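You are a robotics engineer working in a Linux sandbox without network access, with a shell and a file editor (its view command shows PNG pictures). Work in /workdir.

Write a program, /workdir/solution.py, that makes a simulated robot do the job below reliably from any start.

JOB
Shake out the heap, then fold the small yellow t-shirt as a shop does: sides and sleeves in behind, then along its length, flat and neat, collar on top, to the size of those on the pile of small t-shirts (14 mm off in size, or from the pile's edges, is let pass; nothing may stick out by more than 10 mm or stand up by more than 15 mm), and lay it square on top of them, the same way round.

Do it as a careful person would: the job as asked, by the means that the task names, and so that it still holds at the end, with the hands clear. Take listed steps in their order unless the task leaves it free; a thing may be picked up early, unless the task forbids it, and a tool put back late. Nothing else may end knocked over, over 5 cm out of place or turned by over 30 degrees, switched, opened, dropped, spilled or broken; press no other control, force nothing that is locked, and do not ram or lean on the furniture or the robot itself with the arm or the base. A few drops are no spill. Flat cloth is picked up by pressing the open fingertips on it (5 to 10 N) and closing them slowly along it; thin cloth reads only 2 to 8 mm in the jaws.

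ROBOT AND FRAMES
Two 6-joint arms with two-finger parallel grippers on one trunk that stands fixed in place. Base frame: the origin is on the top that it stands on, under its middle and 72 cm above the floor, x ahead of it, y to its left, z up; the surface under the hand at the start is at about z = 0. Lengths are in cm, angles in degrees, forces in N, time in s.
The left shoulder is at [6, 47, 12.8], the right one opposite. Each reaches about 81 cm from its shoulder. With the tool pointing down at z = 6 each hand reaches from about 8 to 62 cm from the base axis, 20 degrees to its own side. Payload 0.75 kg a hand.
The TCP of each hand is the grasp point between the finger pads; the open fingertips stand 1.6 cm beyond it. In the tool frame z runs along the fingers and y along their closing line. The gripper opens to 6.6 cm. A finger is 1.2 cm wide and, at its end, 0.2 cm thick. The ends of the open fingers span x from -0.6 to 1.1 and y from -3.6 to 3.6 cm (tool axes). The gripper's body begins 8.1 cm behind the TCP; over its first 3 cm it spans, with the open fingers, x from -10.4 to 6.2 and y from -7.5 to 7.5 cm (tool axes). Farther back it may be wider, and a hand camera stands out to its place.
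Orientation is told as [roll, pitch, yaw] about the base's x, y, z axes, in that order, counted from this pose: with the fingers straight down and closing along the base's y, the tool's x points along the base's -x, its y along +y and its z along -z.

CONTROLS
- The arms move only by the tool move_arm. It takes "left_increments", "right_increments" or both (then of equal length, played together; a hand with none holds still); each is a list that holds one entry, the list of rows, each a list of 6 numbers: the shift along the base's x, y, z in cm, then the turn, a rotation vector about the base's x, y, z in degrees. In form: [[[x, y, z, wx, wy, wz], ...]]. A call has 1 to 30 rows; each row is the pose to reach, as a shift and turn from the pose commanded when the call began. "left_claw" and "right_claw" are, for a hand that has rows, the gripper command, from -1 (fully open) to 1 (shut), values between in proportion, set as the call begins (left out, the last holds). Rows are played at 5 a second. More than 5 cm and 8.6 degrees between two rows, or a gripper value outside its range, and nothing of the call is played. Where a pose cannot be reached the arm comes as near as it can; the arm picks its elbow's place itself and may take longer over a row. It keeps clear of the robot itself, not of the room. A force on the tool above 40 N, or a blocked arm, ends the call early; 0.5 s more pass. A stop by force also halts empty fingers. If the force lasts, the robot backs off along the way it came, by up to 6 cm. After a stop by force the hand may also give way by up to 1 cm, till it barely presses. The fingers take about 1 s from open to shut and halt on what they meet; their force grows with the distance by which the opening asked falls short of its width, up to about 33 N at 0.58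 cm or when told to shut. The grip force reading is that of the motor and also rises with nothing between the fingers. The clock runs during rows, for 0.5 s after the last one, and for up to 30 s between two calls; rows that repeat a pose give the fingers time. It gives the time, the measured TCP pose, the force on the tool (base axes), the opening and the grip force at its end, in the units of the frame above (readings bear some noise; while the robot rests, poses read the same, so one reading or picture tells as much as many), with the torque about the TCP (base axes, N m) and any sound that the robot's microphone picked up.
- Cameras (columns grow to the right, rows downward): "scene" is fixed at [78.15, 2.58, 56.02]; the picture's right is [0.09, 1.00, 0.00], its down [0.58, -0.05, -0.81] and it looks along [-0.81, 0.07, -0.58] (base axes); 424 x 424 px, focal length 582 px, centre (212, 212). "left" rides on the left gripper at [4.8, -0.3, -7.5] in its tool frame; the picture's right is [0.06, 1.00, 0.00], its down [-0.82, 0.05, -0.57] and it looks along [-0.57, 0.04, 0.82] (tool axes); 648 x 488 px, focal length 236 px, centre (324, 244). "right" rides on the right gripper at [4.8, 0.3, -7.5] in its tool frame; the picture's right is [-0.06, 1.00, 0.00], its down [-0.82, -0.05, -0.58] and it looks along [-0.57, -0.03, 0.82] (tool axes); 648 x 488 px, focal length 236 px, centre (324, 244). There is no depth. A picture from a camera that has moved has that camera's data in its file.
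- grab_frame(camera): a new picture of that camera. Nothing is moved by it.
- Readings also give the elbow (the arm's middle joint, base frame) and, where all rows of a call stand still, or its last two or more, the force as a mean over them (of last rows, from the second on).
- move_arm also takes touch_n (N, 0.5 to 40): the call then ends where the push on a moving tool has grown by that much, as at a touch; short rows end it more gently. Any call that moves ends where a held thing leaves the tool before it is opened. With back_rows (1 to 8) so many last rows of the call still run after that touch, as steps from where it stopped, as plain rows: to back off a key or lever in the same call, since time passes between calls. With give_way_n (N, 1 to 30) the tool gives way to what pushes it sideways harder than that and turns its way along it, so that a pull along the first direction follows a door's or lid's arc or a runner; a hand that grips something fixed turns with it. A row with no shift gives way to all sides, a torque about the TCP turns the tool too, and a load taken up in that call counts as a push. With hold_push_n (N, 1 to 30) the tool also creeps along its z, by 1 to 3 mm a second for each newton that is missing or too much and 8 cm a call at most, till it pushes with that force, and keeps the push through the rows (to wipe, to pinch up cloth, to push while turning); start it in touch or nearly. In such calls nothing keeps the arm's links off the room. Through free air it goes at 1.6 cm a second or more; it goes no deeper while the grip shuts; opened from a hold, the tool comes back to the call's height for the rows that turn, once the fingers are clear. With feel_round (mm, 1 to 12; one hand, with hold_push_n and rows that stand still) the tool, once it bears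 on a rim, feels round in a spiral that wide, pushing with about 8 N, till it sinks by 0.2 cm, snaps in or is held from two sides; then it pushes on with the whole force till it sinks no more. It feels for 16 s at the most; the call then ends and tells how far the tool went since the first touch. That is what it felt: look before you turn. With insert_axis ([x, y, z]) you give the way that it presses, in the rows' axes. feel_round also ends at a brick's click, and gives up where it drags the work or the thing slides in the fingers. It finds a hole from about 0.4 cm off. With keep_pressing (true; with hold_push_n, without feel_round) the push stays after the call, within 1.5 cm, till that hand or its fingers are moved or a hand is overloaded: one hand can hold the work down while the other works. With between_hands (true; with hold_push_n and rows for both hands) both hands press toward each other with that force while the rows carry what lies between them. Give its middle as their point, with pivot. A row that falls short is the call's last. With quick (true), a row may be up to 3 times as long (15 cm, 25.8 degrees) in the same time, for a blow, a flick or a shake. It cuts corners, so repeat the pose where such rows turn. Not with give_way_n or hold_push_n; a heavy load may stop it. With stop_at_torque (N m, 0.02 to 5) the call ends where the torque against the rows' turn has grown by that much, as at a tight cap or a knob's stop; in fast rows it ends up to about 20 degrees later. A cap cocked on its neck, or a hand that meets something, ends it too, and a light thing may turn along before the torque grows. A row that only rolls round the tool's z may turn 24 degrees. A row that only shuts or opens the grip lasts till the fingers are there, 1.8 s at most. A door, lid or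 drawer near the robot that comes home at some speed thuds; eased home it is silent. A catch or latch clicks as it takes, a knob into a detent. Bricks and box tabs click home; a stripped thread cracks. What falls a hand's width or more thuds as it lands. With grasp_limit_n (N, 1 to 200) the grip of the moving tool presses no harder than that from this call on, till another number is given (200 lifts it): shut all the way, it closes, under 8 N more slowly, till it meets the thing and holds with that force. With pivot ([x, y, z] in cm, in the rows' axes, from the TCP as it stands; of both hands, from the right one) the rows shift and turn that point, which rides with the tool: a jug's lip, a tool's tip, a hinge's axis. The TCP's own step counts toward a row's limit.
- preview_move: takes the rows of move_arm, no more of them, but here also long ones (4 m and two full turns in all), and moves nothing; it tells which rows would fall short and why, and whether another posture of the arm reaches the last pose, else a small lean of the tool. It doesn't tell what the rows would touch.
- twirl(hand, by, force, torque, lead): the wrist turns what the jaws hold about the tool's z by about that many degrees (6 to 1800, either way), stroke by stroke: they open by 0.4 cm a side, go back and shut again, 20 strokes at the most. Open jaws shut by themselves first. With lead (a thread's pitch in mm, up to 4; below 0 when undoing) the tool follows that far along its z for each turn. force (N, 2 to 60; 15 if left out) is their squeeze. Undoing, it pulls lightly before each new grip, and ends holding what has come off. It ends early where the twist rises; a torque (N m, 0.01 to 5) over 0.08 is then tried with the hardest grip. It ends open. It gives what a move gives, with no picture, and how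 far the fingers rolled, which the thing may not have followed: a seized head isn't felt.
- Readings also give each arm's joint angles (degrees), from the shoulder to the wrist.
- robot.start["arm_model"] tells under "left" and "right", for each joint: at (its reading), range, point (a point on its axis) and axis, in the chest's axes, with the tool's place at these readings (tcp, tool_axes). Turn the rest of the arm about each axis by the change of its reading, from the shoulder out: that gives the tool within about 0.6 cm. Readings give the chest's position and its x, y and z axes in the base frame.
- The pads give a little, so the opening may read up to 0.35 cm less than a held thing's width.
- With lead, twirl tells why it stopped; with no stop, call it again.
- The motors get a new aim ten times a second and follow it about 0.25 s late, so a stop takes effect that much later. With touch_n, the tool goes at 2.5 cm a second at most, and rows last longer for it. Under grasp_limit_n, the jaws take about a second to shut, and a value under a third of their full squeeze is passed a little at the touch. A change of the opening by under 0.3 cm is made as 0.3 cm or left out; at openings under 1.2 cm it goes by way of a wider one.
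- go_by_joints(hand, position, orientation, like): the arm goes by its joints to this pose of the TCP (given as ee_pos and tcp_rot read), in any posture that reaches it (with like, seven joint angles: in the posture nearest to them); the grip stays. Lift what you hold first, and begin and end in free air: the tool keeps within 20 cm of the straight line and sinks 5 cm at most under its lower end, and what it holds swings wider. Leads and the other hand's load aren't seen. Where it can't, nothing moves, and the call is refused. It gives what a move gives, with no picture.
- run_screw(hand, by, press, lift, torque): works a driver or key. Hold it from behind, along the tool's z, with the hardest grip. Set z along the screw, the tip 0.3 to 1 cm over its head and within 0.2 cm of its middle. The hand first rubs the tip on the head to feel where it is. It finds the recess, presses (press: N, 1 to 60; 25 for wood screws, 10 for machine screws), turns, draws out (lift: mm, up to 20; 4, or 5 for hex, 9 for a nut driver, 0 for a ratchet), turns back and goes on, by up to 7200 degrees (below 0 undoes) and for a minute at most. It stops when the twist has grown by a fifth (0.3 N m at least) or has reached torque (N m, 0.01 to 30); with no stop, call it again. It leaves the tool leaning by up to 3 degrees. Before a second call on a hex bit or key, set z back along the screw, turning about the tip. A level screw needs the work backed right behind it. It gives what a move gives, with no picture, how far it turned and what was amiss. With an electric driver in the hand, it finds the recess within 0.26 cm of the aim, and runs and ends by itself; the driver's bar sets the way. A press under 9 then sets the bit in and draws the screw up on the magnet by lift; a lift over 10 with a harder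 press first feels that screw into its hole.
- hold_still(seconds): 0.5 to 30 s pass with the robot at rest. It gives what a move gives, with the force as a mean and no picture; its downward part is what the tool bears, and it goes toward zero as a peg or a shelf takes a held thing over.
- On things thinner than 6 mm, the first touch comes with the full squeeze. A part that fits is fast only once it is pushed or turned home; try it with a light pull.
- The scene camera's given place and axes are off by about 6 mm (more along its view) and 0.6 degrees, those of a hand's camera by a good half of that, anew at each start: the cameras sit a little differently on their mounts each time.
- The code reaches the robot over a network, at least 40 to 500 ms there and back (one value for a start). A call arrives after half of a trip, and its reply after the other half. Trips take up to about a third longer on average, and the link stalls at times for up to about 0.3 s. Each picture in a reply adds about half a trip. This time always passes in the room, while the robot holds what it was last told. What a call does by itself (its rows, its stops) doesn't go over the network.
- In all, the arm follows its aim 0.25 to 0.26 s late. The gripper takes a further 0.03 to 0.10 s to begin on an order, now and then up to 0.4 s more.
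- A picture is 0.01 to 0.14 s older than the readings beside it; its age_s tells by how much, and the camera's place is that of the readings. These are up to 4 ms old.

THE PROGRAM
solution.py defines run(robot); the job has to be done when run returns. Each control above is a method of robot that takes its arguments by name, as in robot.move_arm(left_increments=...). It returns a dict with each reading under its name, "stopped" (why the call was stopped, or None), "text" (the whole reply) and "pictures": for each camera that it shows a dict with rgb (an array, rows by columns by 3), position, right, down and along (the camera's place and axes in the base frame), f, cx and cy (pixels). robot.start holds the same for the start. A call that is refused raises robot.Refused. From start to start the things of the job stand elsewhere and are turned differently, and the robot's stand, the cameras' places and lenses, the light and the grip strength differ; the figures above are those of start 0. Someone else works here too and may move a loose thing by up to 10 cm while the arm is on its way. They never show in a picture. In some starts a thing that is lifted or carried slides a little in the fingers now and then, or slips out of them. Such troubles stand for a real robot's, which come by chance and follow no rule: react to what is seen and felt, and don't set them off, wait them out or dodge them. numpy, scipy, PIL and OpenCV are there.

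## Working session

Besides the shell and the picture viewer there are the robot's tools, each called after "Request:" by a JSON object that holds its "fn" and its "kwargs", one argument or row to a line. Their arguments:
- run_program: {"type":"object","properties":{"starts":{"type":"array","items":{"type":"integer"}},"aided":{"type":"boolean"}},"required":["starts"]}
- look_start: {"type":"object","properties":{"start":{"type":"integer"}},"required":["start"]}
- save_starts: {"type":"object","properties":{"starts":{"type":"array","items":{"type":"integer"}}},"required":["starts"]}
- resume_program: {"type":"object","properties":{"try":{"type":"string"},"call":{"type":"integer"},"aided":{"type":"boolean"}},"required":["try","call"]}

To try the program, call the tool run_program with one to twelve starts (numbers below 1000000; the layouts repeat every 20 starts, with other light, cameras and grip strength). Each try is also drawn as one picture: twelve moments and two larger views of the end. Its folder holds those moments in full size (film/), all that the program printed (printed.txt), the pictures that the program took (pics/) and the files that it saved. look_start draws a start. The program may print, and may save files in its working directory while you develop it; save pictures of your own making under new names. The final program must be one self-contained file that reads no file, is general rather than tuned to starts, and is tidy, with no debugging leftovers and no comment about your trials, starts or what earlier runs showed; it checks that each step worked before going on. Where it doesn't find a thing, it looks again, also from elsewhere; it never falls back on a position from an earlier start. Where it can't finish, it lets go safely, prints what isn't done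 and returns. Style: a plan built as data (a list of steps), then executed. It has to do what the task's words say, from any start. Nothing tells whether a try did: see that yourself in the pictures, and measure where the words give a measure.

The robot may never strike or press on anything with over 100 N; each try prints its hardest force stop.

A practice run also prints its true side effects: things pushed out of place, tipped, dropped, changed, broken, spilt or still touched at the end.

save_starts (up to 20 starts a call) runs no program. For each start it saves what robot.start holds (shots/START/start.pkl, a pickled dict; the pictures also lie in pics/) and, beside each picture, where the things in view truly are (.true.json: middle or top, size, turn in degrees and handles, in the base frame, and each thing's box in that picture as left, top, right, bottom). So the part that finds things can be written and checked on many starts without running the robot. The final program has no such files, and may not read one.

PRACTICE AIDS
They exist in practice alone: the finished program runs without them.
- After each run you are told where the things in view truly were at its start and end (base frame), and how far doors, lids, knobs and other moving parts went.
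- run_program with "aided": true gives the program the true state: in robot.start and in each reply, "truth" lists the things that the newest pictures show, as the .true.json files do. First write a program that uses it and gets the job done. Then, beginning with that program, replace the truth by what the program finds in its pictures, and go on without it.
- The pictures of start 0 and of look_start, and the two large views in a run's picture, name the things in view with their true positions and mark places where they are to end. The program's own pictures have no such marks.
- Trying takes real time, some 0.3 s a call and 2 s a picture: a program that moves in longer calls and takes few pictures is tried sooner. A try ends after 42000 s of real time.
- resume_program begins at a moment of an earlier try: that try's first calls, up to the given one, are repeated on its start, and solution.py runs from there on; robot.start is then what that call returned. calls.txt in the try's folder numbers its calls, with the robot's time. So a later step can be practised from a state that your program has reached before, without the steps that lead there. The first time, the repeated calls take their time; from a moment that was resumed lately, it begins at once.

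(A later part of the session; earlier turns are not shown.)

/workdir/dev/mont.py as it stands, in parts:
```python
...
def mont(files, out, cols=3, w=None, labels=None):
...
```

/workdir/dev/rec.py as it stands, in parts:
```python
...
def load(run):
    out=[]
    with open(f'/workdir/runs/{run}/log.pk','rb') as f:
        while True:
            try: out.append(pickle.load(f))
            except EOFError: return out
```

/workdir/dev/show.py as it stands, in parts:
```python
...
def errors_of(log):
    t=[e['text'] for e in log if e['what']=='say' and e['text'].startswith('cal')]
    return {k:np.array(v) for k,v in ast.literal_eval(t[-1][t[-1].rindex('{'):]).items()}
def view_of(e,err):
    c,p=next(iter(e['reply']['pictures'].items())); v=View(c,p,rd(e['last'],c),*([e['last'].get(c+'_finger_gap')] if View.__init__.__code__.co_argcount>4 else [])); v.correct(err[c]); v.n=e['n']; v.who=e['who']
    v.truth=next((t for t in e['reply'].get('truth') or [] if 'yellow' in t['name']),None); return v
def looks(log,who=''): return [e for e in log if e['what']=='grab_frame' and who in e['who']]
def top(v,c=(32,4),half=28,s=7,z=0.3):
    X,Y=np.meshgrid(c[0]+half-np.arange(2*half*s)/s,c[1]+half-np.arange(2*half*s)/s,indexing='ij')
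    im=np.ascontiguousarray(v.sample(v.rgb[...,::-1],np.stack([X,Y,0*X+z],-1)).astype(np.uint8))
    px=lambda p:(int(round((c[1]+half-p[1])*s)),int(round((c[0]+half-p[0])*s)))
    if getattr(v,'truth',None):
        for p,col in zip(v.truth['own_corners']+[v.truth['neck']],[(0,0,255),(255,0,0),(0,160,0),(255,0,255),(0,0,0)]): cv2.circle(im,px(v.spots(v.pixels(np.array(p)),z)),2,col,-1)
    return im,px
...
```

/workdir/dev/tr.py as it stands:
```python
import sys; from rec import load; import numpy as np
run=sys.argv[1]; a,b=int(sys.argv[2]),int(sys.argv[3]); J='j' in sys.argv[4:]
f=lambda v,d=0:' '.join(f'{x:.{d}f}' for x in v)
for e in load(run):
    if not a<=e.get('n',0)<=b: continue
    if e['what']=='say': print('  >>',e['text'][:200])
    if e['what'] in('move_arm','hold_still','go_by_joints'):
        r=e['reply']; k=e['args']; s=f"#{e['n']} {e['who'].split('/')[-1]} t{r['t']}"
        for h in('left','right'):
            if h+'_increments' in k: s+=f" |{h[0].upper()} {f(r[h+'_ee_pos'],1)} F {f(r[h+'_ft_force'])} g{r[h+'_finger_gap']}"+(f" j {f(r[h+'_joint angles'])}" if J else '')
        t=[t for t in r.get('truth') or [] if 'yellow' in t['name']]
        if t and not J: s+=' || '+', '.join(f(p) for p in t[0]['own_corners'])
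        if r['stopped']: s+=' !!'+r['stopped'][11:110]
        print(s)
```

View /workdir/view/a.jpg

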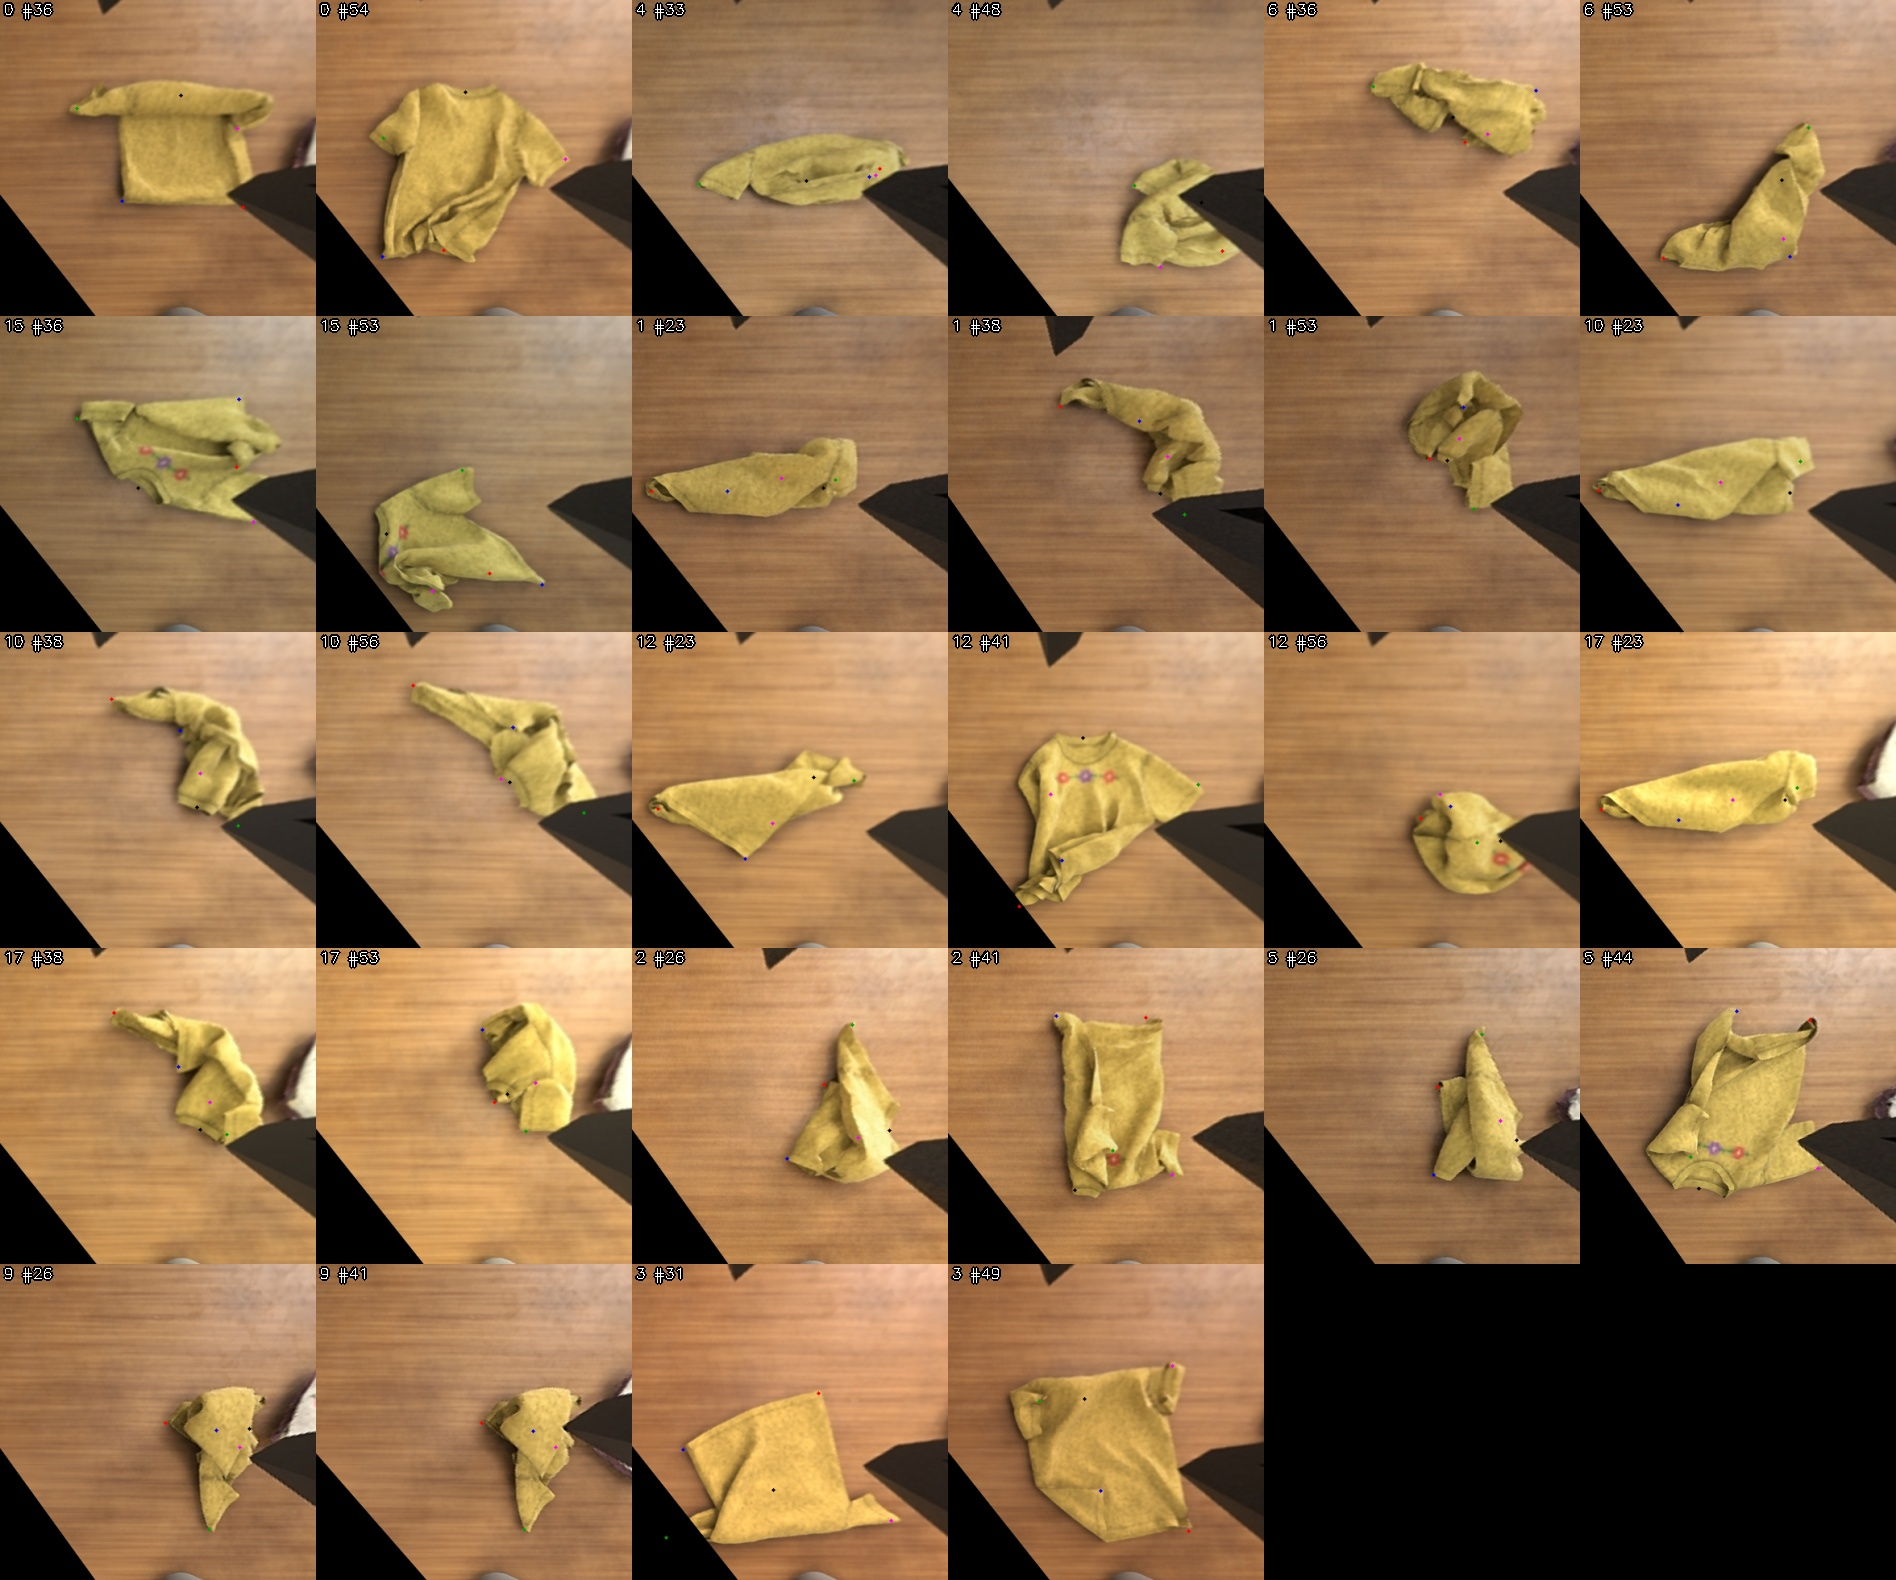

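View /workdir/start0/pics/000_scene.png

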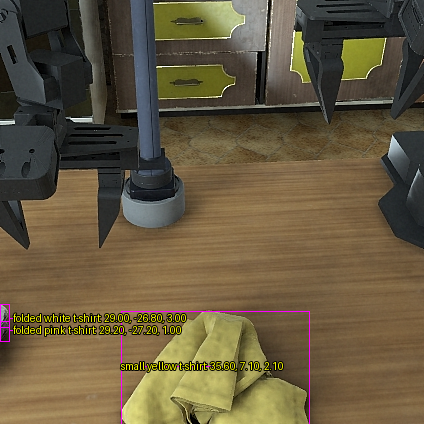

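```bash
cd /workdir/dev; export OMP_NUM_THREADS=1; cat > t2.py <<'E'
from show import *
import json,glob
ims=[];labs=[]
for run in ['005_start0','005_start3','005_start9']:
    log=load(run); err=errors_of(log); L=looks(log,'calibrate')
    for k in (0,2,6,7):
        v=view_of(L[k],err); ims.append(top(v,(35.5,7),16,15)[0]); labs.append(f'{run[9:]} {v.camera} {k}')
mont(ims,'/workdir/view/a.jpg',4,480,labs)
for n in range(20):
    T={}
    for f in glob.glob(f'/workdir/shots/{n}/pics/*.true.json'):
        for t in json.load(open(f))['things']: T[t['name']]=t
    w=T.get('folded white t-shirt'); print(n, w and (w['centre'][:2],w['yaw']+90), [k for k in T if 'shirt' not in k])
E
python3 t2.py
```

```text
0 ([29.0, -26.8], -22.0) []
1 ([27.6, -42.1], -17.0) ['top towel arm', 'glass cloth', 'lowest towel arm']
2 ([33.8, -41.1], 15.0) ['top towel arm', 'glass cloth', 'lowest towel arm']
3 ([28.0, -32.2], -7.0) ['glass cloth', 'lowest towel arm']
4 ([27.2, -47.7], 6.0) []
5 ([28.9, -29.0], 32.0) []
6 ([30.0, -31.6], 31.0) ['glass cloth', 'lowest towel arm']
7 ([25.7, -41.2], 18.0) ['glass cloth', 'top towel arm', 'lowest towel arm']
8 ([30.1, -40.9], 12.0) ['top towel arm', 'glass cloth', 'lowest towel arm']
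9 ([31.1, -24.8], -37.0) []
10 ([36.2, -32.7], 37.0) []
11 ([36.9, -30.6], -6.0) ['glass cloth', 'lowest towel arm']
12 ([29.1, -32.9], 19.0) ['glass cloth', 'lowest towel arm']
13 ([36.2, -42.6], -7.0) ['top towel arm', 'glass cloth']
14 ([36.5, -41.6], 17.0) []
15 ([29.2, -41.0], -1.0) ['top towel arm']
16 ([33.6, -31.3], -31.0) ['glass cloth']
17 ([35.3, -25.9], -32.0) ['top towel arm', 'glass cloth']
18 ([34.7, -31.8], 1.0) ['top towel arm', 'glass cloth']
19 ([29.1, -35.2], 16.0) ['top towel arm', 'glass cloth', 'lowest towel arm']
```

View /workdir/view/a.jpg

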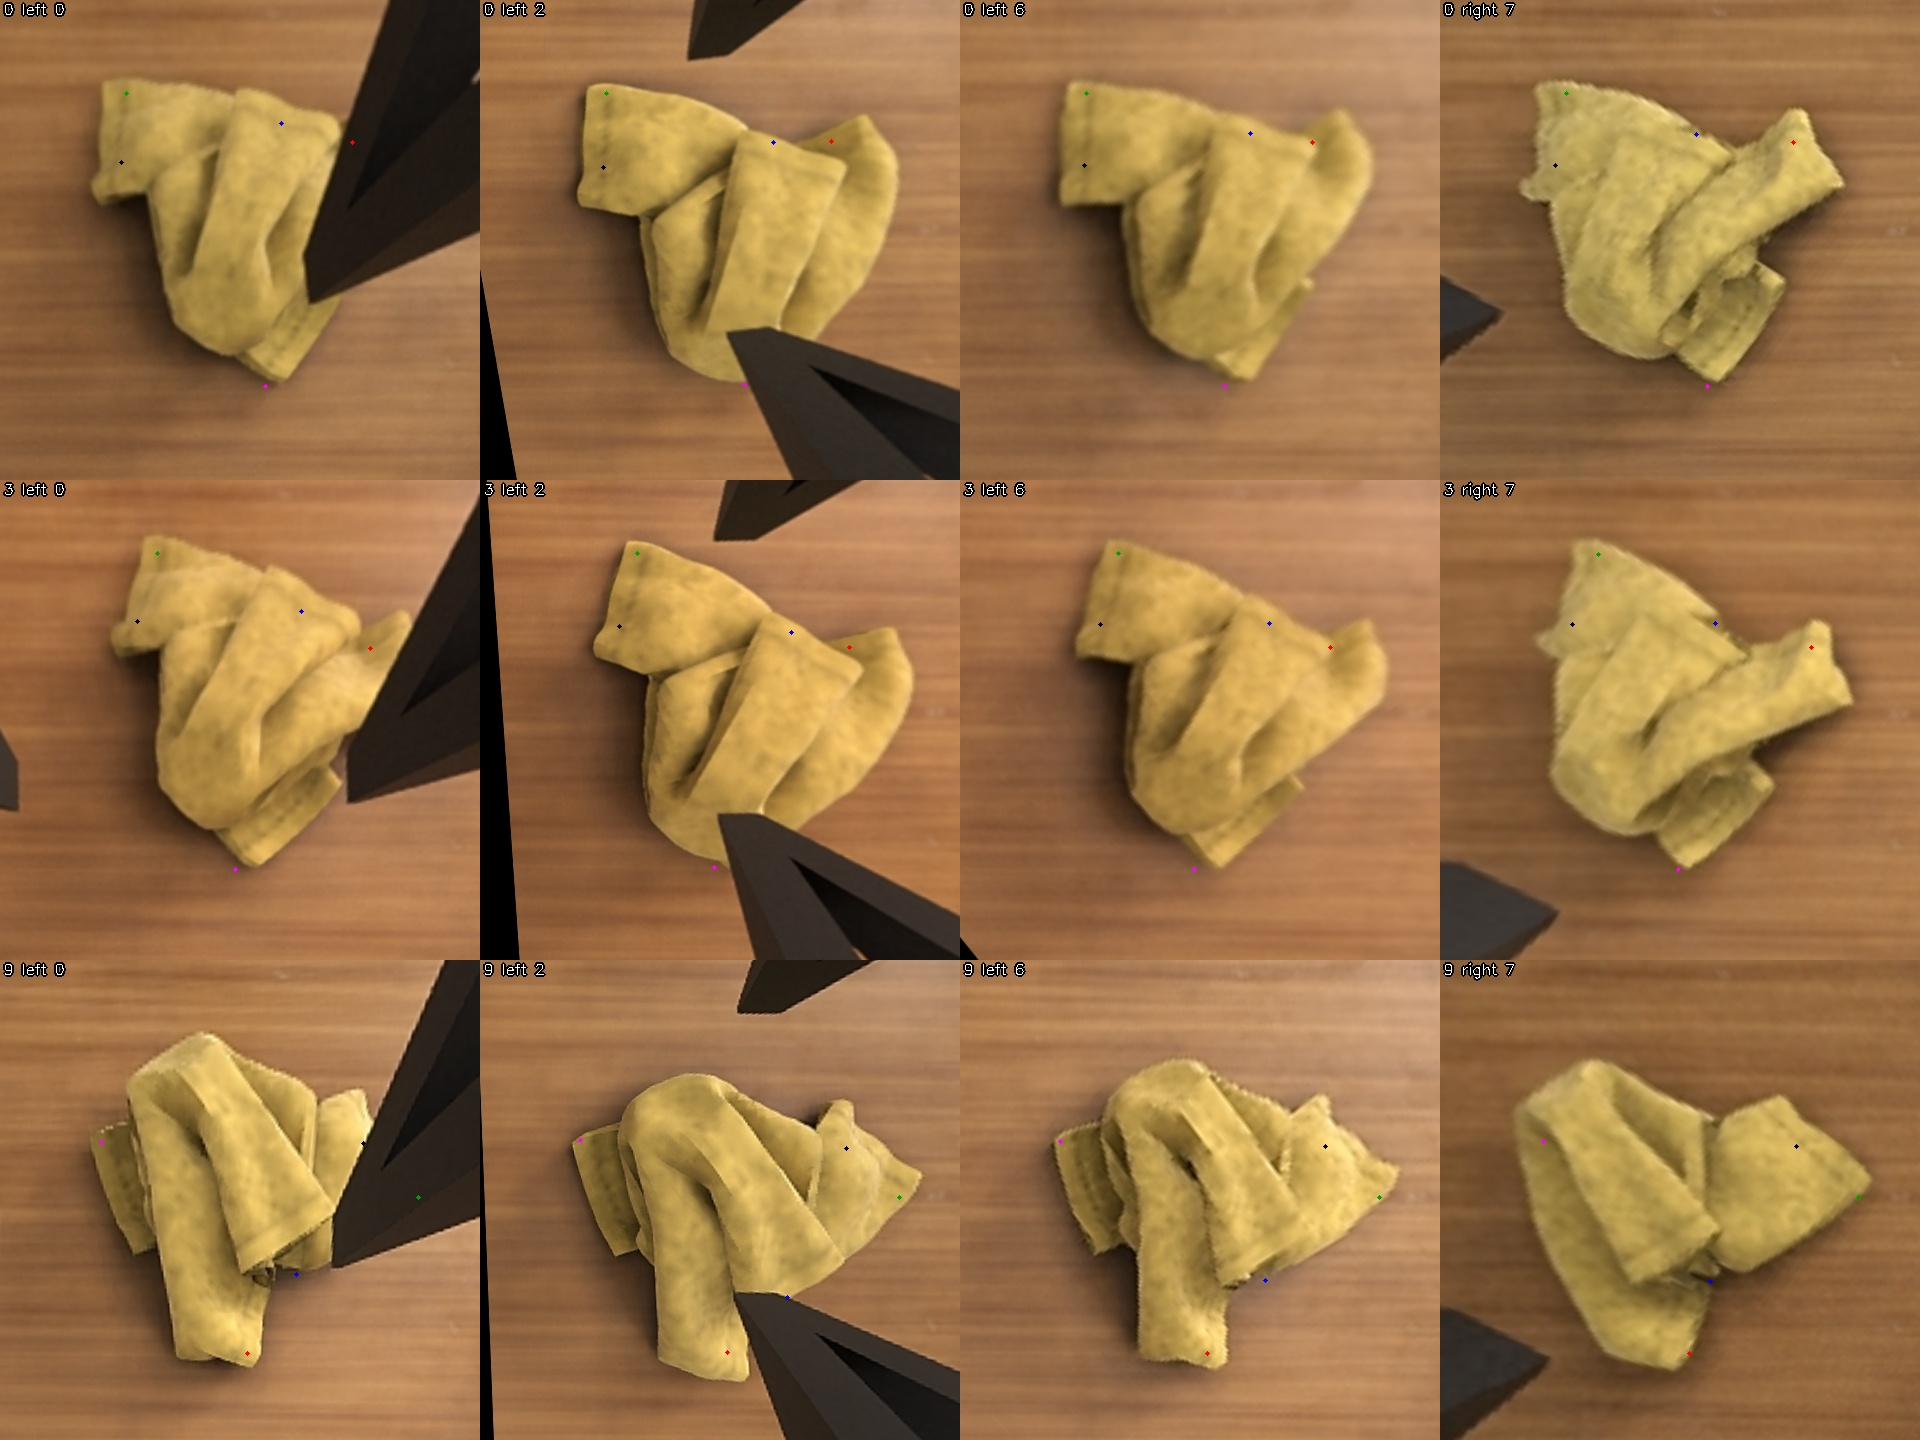

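```bash
cd /workdir/dev; export OMP_NUM_THREADS=1; cat > t2.py <<'E'
from show import *
ims=[];labs=[]
for run,ns in [('005_start0',(54,55)),('005_start3',(32,50)),('005_start12',(42,)),('005_start5',(45,))]:
    log=load(run); err=errors_of(log)
    for e in looks(log,'survey'):
        if e['n'] in ns:
            v=view_of(e,err); im,px=top(v,(30,2),24,13)
            for g in range(-20,60,5):
                for k in range(-20,60,5): cv2.circle(im,px((g,k)),1,(255,255,255) if g%10 or k%10 else (255,0,0),-1)
            ims.append(im); labs.append(f'{run[9:]} {v.camera} {v.n}'); print(run,v.truth['own_corners'],v.truth['neck'],v.truth['lies_open'],v.truth['top_z'])
            if e['n'] in (54,55): cv2.imwrite(f'/workdir/view/r{e["n"]}.png',v.rgb[...,::-1])
mont(ims,'/workdir/view/a.jpg',3,624,labs)
mont(['/workdir/view/r54.png','/workdir/view/r55.png'],'/workdir/view/b.jpg',2)
E
python3 t2.py
```

```text
005_start0 [[15.8, 9.9, 1.2], [14.5, 20.3, 0.2], [35.6, 20.1, 0.1], [31.8, -12.1, 0.4]] [43.7, 5.5, 0.2] 0.73 3.4
005_start0 [[15.8, 9.9, 1.2], [14.5, 20.3, 0.2], [35.6, 20.1, 0.1], [31.8, -12.1, 0.4]] [43.7, 5.5, 0.2] 0.73 3.4
005_start3 [[37.2, -1.1, 0.2], [27.1, 23.0, 0.2], [11.7, 26.0, 1.0], [14.5, -14.0, 0.1]] [20.0, 6.9, 0.2] 0.66 3.1
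005_start3 [[13.0, -9.1, 1.9], [19.8, 5.6, 1.3], [35.4, 16.2, 1.2], [41.1, -6.1, 2.3]] [36.2, 7.8, 0.2] 0.74 3.3
005_start12 [[11.6, 19.6, 1.1], [19.7, 12.9, 2.9], [32.9, -12.0, 0.6], [31.4, 13.8, 0.1]] [41.4, 8.1, 0.2] 0.61 4.2
005_start5 [[45.7, -6.2, 2.9], [48.2, 4.9, 1.2], [23.0, 13.0, 1.6], [21.0, -10.3, 0.1]] [17.4, 11.0, 0.3] 0.67 3.9
```

View /workdir/view/a.jpg

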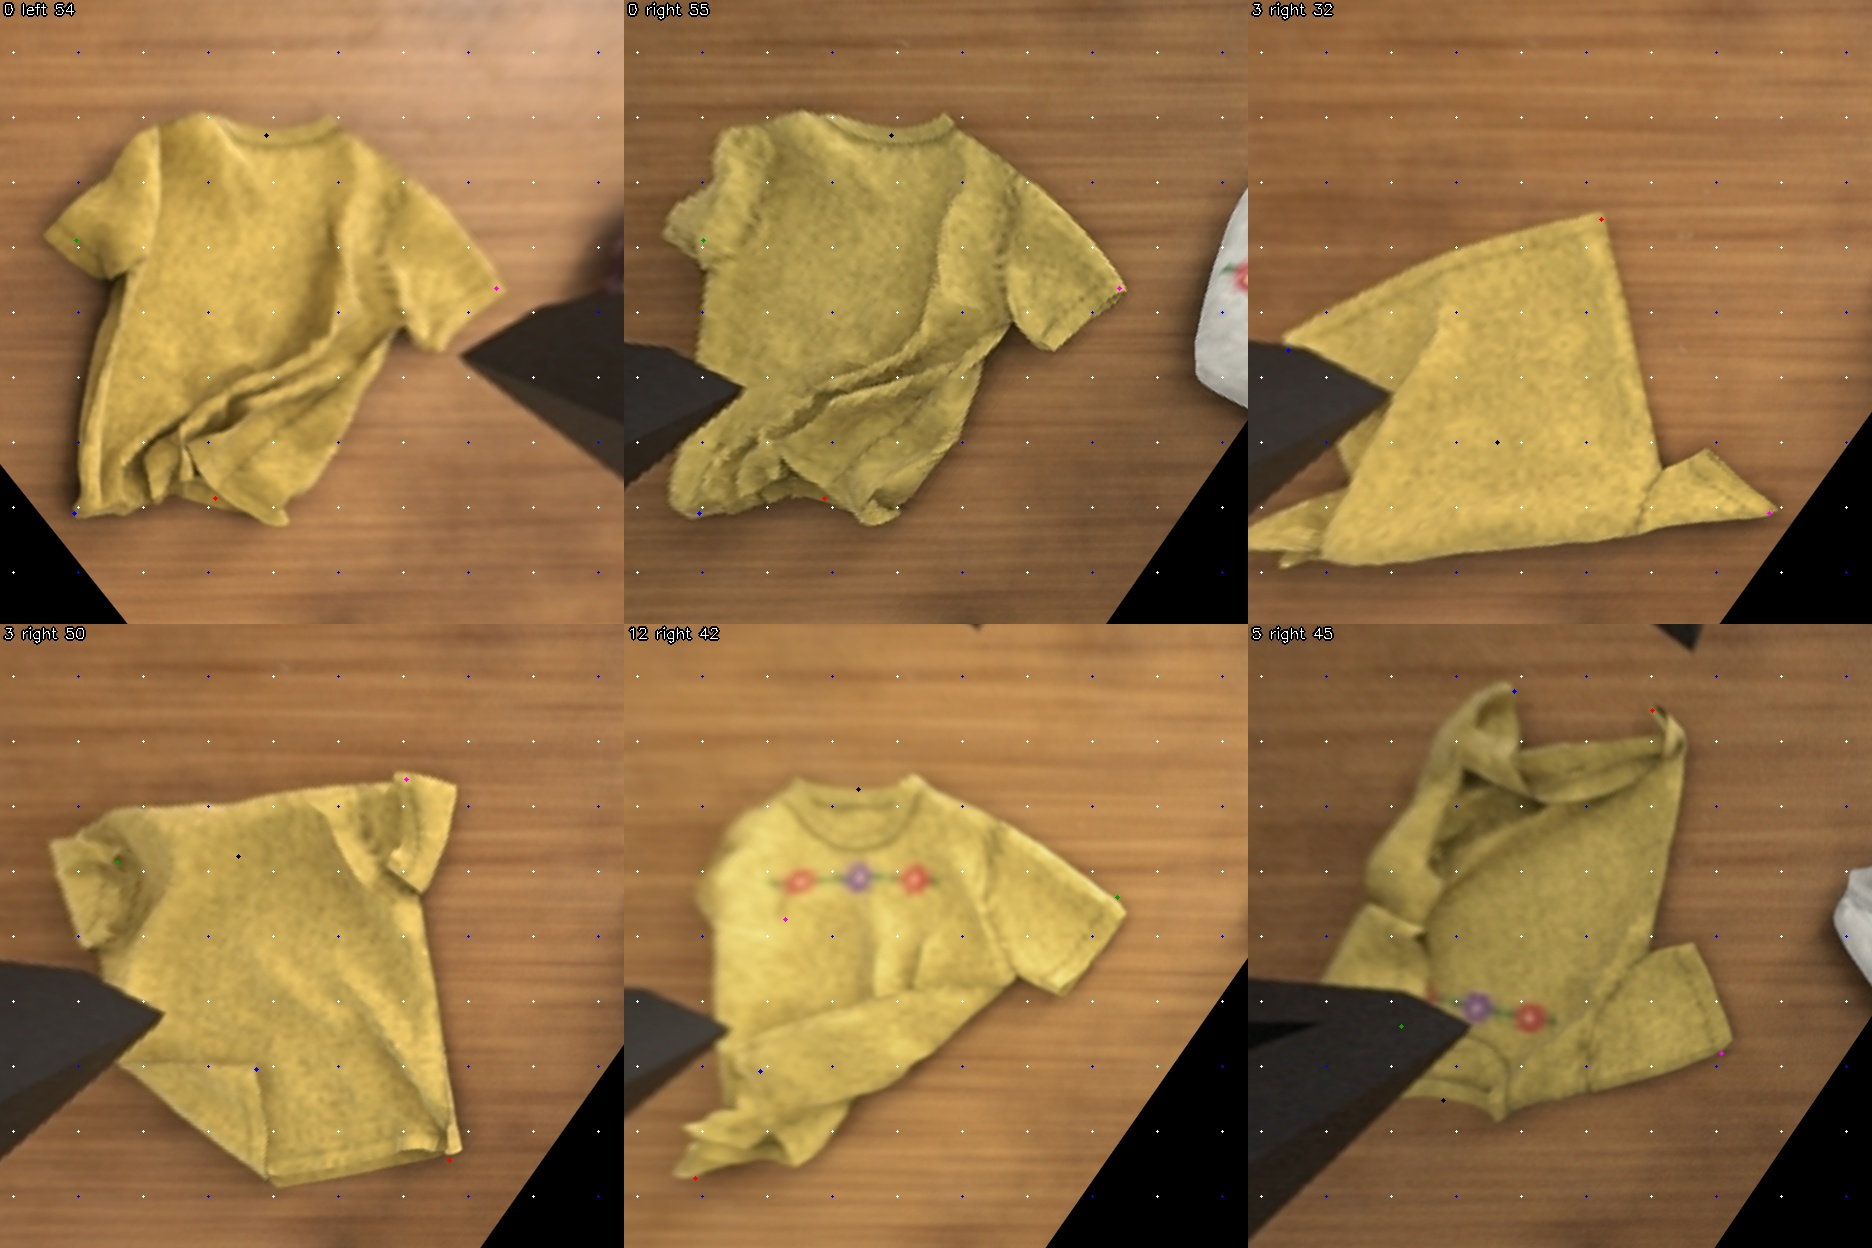

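View /workdir/view/b.jpg

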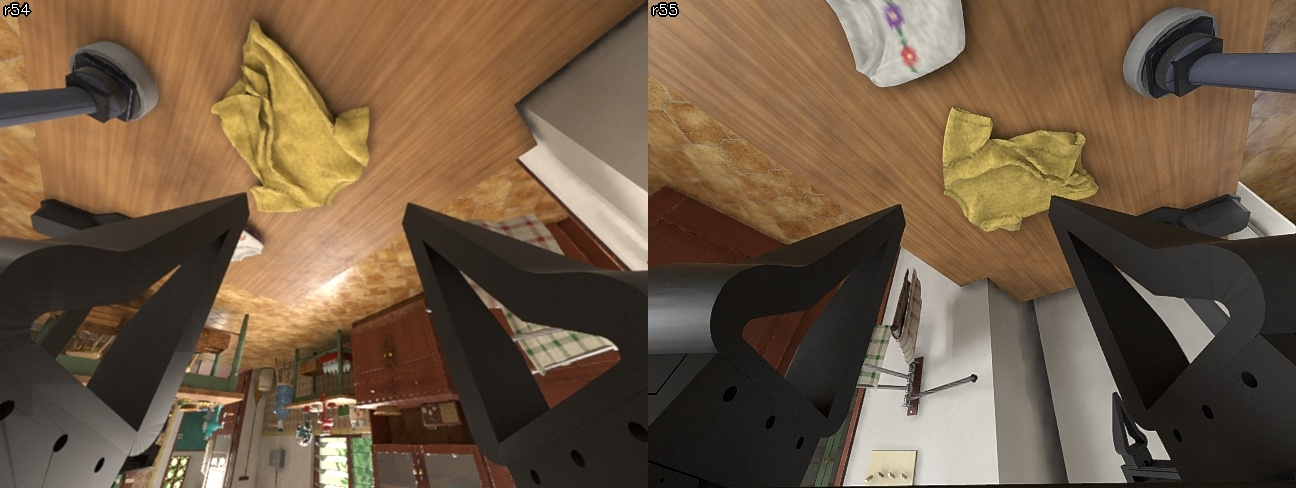

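```bash
cd /workdir/dev; export OMP_NUM_THREADS=1; cat > t2.py <<'E'
from show import *
import pickle
s=pickle.load(open('/workdir/shots/0/start.pkl','rb'))
m=s['arm_model']['right']
print(m if not isinstance(m,dict) else {k:v for k,v in m.items()})
ims=[];labs=[]
for run in ['005_start0','005_start4','005_start9']:
    log=load(run); err=errors_of(log); L=looks(log,'calibrate')
    for k in (1,3,7):
        v=view_of(L[k],err); im,px=top(v,(30,-25),50,6,0)
        for g in range(-80,90,10):
            for q in range(-80,90,10): cv2.circle(im,px((g,q)),1,(255,255,255) if g and q else (255,0,0),-1)
        ims.append(im); labs.append(f'{run[9:]} {v.camera} {k}')
mont(ims,'/workdir/view/a.jpg',3,500,labs)
E
python3 t2.py; python3 tr.py 005_start3 14 50
```

```text
{'at': [53.64, 25.62, 0.0, 54.43, 0.21, 100.89, 53.39], 'range': [[-175.0, 175.0], [-104.0, 70.0], [0.0, 0.0], [2.0, 178.0], [-175.0, 175.0], [-105.0, 126.0], [-175.0, 175.0]], 'point': [[6.0, -47.0, -4.8], [6.0, -47.0, 0.0], [6.0, -47.0, 0.0], [16.87, -32.23, 24.48], [28.55, -16.36, 27.93], [34.39, -8.43, 29.66], [34.26, -8.55, 19.19]], 'axis': [[0.0, 0.0, 1.0], [-0.8053, 0.5928, 0.0], [0.0, 0.0, 0.0], [-0.8053, 0.5928, 0.0], [0.5839, 0.7932, 0.1727], [-0.8057, 0.5923, 0.0037], [-0.0128, -0.0112, -0.9999]], 'slides': [False, False, False, False, False, False, False], 'tcp': [34.15, -8.65, 9.69], 'tool_axes': [[-0.9999, -0.0041, 0.012], [-0.0043, 0.9999, -0.0111], [-0.012, -0.0112, -0.9999]]}
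#16 pinch t19.8 |L 45.2 12.8 2.0 F 2 -2 5 g4.5 |R 25.2 7.3 1.9 F -2 -5 3 g4.5 || 40 -2 0, 41 4 2, 47 12 0, 26 7 0
#17 pinch t25.8 |L 45.3 12.8 2.0 F 6 -6 11 g0.52 |R 25.2 7.3 1.6 F -2 -5 9 g0.16 || 40 -2 0, 42 4 2, 46 13 1, 26 7 0
#18  t27.7 |L 27.5 19.3 35.1 F 3 -5 7 g0.36 |R 27.4 -8.3 35.3 F 5 8 7 g0.16 || 26 -3 7, 23 20 17, 28 17 36, 28 -7 34
#19 stretch t28.7 |L 27.4 20.1 35.2 F 4 -6 5 g0.36 |R 27.4 -9.3 35.3 F 6 9 6 g0.16 || 28 -2 7, 26 20 16, 28 18 36, 28 -8 34
  >> stretch 28 26.859162160612552 26.240426825796874
#20 stretch t29.6 |L 27.2 21.1 35.2 F 4 -5 6 g0.36 |R 27.5 -10.2 35.4 F 6 10 5 g0.16 || 28 -2 8, 27 20 16, 28 19 36, 28 -9 35
  >> stretch 30 28.837375424914562 28.24110479425336
#21 stretch t30.5 |L 27.2 22.2 35.2 F 4 -6 5 g0.36 |R 27.5 -11.3 35.4 F 4 8 6 g0.16 || 28 -2 8, 27 19 16, 28 20 36, 28 -10 35
  >> stretch 32 31.035814028178685 30.3382596732245
#22 stretch t31.6 |L 27.2 23.2 35.2 F 2 -4 1 g0.36 |R 27.4 -12.2 35.5 F 4 9 5 g0.16 || 28 -2 9, 26 20 16, 28 21 36, 28 -11 35
  >> stretch 34 32.9846148461285 32.33171817271702
#23 stretch t32.5 |L 27.2 24.1 35.3 F 4 -5 6 g0.36 |R 27.4 -13.2 35.5 F 6 9 5 g0.16 || 28 -2 10, 25 20 17, 28 22 36, 28 -12 35
  >> stretch 36 34.88734833301088 34.23229469375374
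#24 stretch t33.3 |L 27.1 25.1 35.4 F 4 -6 5 g0.36 |R 27.3 -14.2 35.6 F 5 9 4 g0.16 || 29 -2 11, 25 21 19, 28 23 36, 28 -13 35
  >> stretch 38 36.89975368016029 36.32547315589984
#25 stretch t34.2 |L 27.0 26.0 35.3 F 4 -5 4 g0.36 |R 27.3 -15.1 35.6 F 4 10 4 g0.16 || 28 -2 12, 26 21 19, 28 24 36, 28 -14 35
  >> stretch 40 38.70590595164821 38.12427048482371
#27 shake t36.8 |L 27.0 26.2 34.7 F 2 -2 -7 g0.36 |R 27.2 -15.3 35.2 F 2 5 -1 g0.16 || 18 -2 15, 21 22 18, 28 24 35, 28 -14 34
#28 lay t39.5 |L 14.9 26.2 3.7 F 0 -4 4 g0.36 |R 14.9 -15.1 3.8 F -0 4 4 g0.16 || 36 -1 0, 28 23 0, 15 24 3, 15 -14 2
#29 release t42.7 |L 14.1 28.2 8.6 F 0 1 -5 g3.46 |R 14.2 -17.2 8.7 F 0 0 -6 g3.46 || 37 -1 0, 27 23 0, 12 26 1, 14 -14 0
#30 survey t44.4 |L 23.4 25.9 41.0 F -4 5 -11 g6.56 |R 23.7 -19.4 40.4 F -4 -6 -9 g6.57 || 37 -1 0, 27 23 0, 12 26 1, 14 -14 0
#33 pinch t47.1 |L 26.2 22.9 5.7 F 1 -1 5 g4.46 |R 36.0 -0.4 5.7 F 2 2 4 g4.47 || 37 -1 0, 27 23 0, 12 26 1, 14 -14 0
#36 pinch t48.8 |L 26.3 22.6 2.0 F 1 -1 7 g4.46 |R 35.8 -0.5 2.1 F 1 0 4 g4.47 || 37 -1 0, 27 23 0, 12 26 1, 14 -14 0
#37 pinch t54.9 |L 26.4 22.5 1.9 F 4 -4 11 g0.22 |R 35.6 -0.0 1.7 F -1 -1 9 g0.42 || 37 -0 1, 27 23 1, 12 26 1, 15 -14 0
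#38 hem t56.8 |L 27.1 14.7 36.2 F -2 3 -5 g0.19 |R 27.3 -4.0 36.0 F 1 2 -4 g0.39 || 28 -2 36, 26 14 35, 30 10 12, 36 -4 9
#39 stretch t57.7 |L 27.2 15.4 36.7 F 5 -6 5 g0.19 |R 27.3 -4.8 36.6 F 5 12 7 g0.39 || 28 -3 37, 27 15 36, 28 11 12, 35 -6 10
  >> stretch 18 17.54747540822395 18.208514491852434
#40 stretch t58.6 |L 27.2 16.4 36.8 F 4 -6 6 g0.19 |R 27.3 -5.7 36.7 F 6 10 6 g0.39 || 28 -4 37, 27 16 36, 28 12 12, 34 -7 9
  >> stretch 20 19.487047173128143 20.112682565983086
#41 stretch t59.4 |L 27.1 17.3 36.8 F 4 -8 6 g0.19 |R 27.3 -6.7 36.7 F 5 11 6 g0.39 || 28 -5 37, 26 17 36, 28 13 12, 32 -9 9
  >> stretch 22 21.374512270652716 21.995908710485228
#42 stretch t60.4 |L 26.9 18.1 36.8 F 4 -8 4 g0.2 |R 27.1 -7.6 36.7 F 5 12 7 g0.4 || 28 -6 37, 26 18 36, 29 14 12, 31 -10 9
  >> stretch 24 23.07309018788318 23.795167576632025
#43 stretch t61.3 |L 26.8 19.0 36.8 F 5 -11 5 g0.2 |R 26.9 -8.4 36.7 F 3 10 2 g0.41 || 27 -7 37, 26 18 36, 30 15 12, 28 -10 9
  >> stretch 26 24.799188086913222 25.578311124857326
#45 shake t63.9 |L 27.0 19.3 36.2 F 2 -2 -6 g0.2 |R 27.3 -8.6 36.3 F 4 7 -0 g0.37 || 28 -8 37, 26 19 35, 30 18 11, 30 -10 8
#46 lay t66.8 |L 14.8 19.2 3.5 F 2 -4 4 g0.19 |R 14.6 -8.6 3.5 F 0 3 4 g0.26 || 14 -9 3, 14 19 2, 36 16 2, 40 -6 2
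#47 release t69.6 |L 14.0 21.4 8.1 F -1 1 -7 g3.49 |R 14.1 -10.8 7.8 F -0 1 -7 g3.46 || 13 -9 2, 20 6 1, 35 16 1, 41 -6 2
#48 survey t71.4 |L 22.9 26.2 40.8 F -4 4 -11 g6.59 |R 23.6 -19.5 39.9 F -5 -6 -10 g6.56 || 13 -9 2, 20 6 1, 35 16 1, 41 -6 2
```

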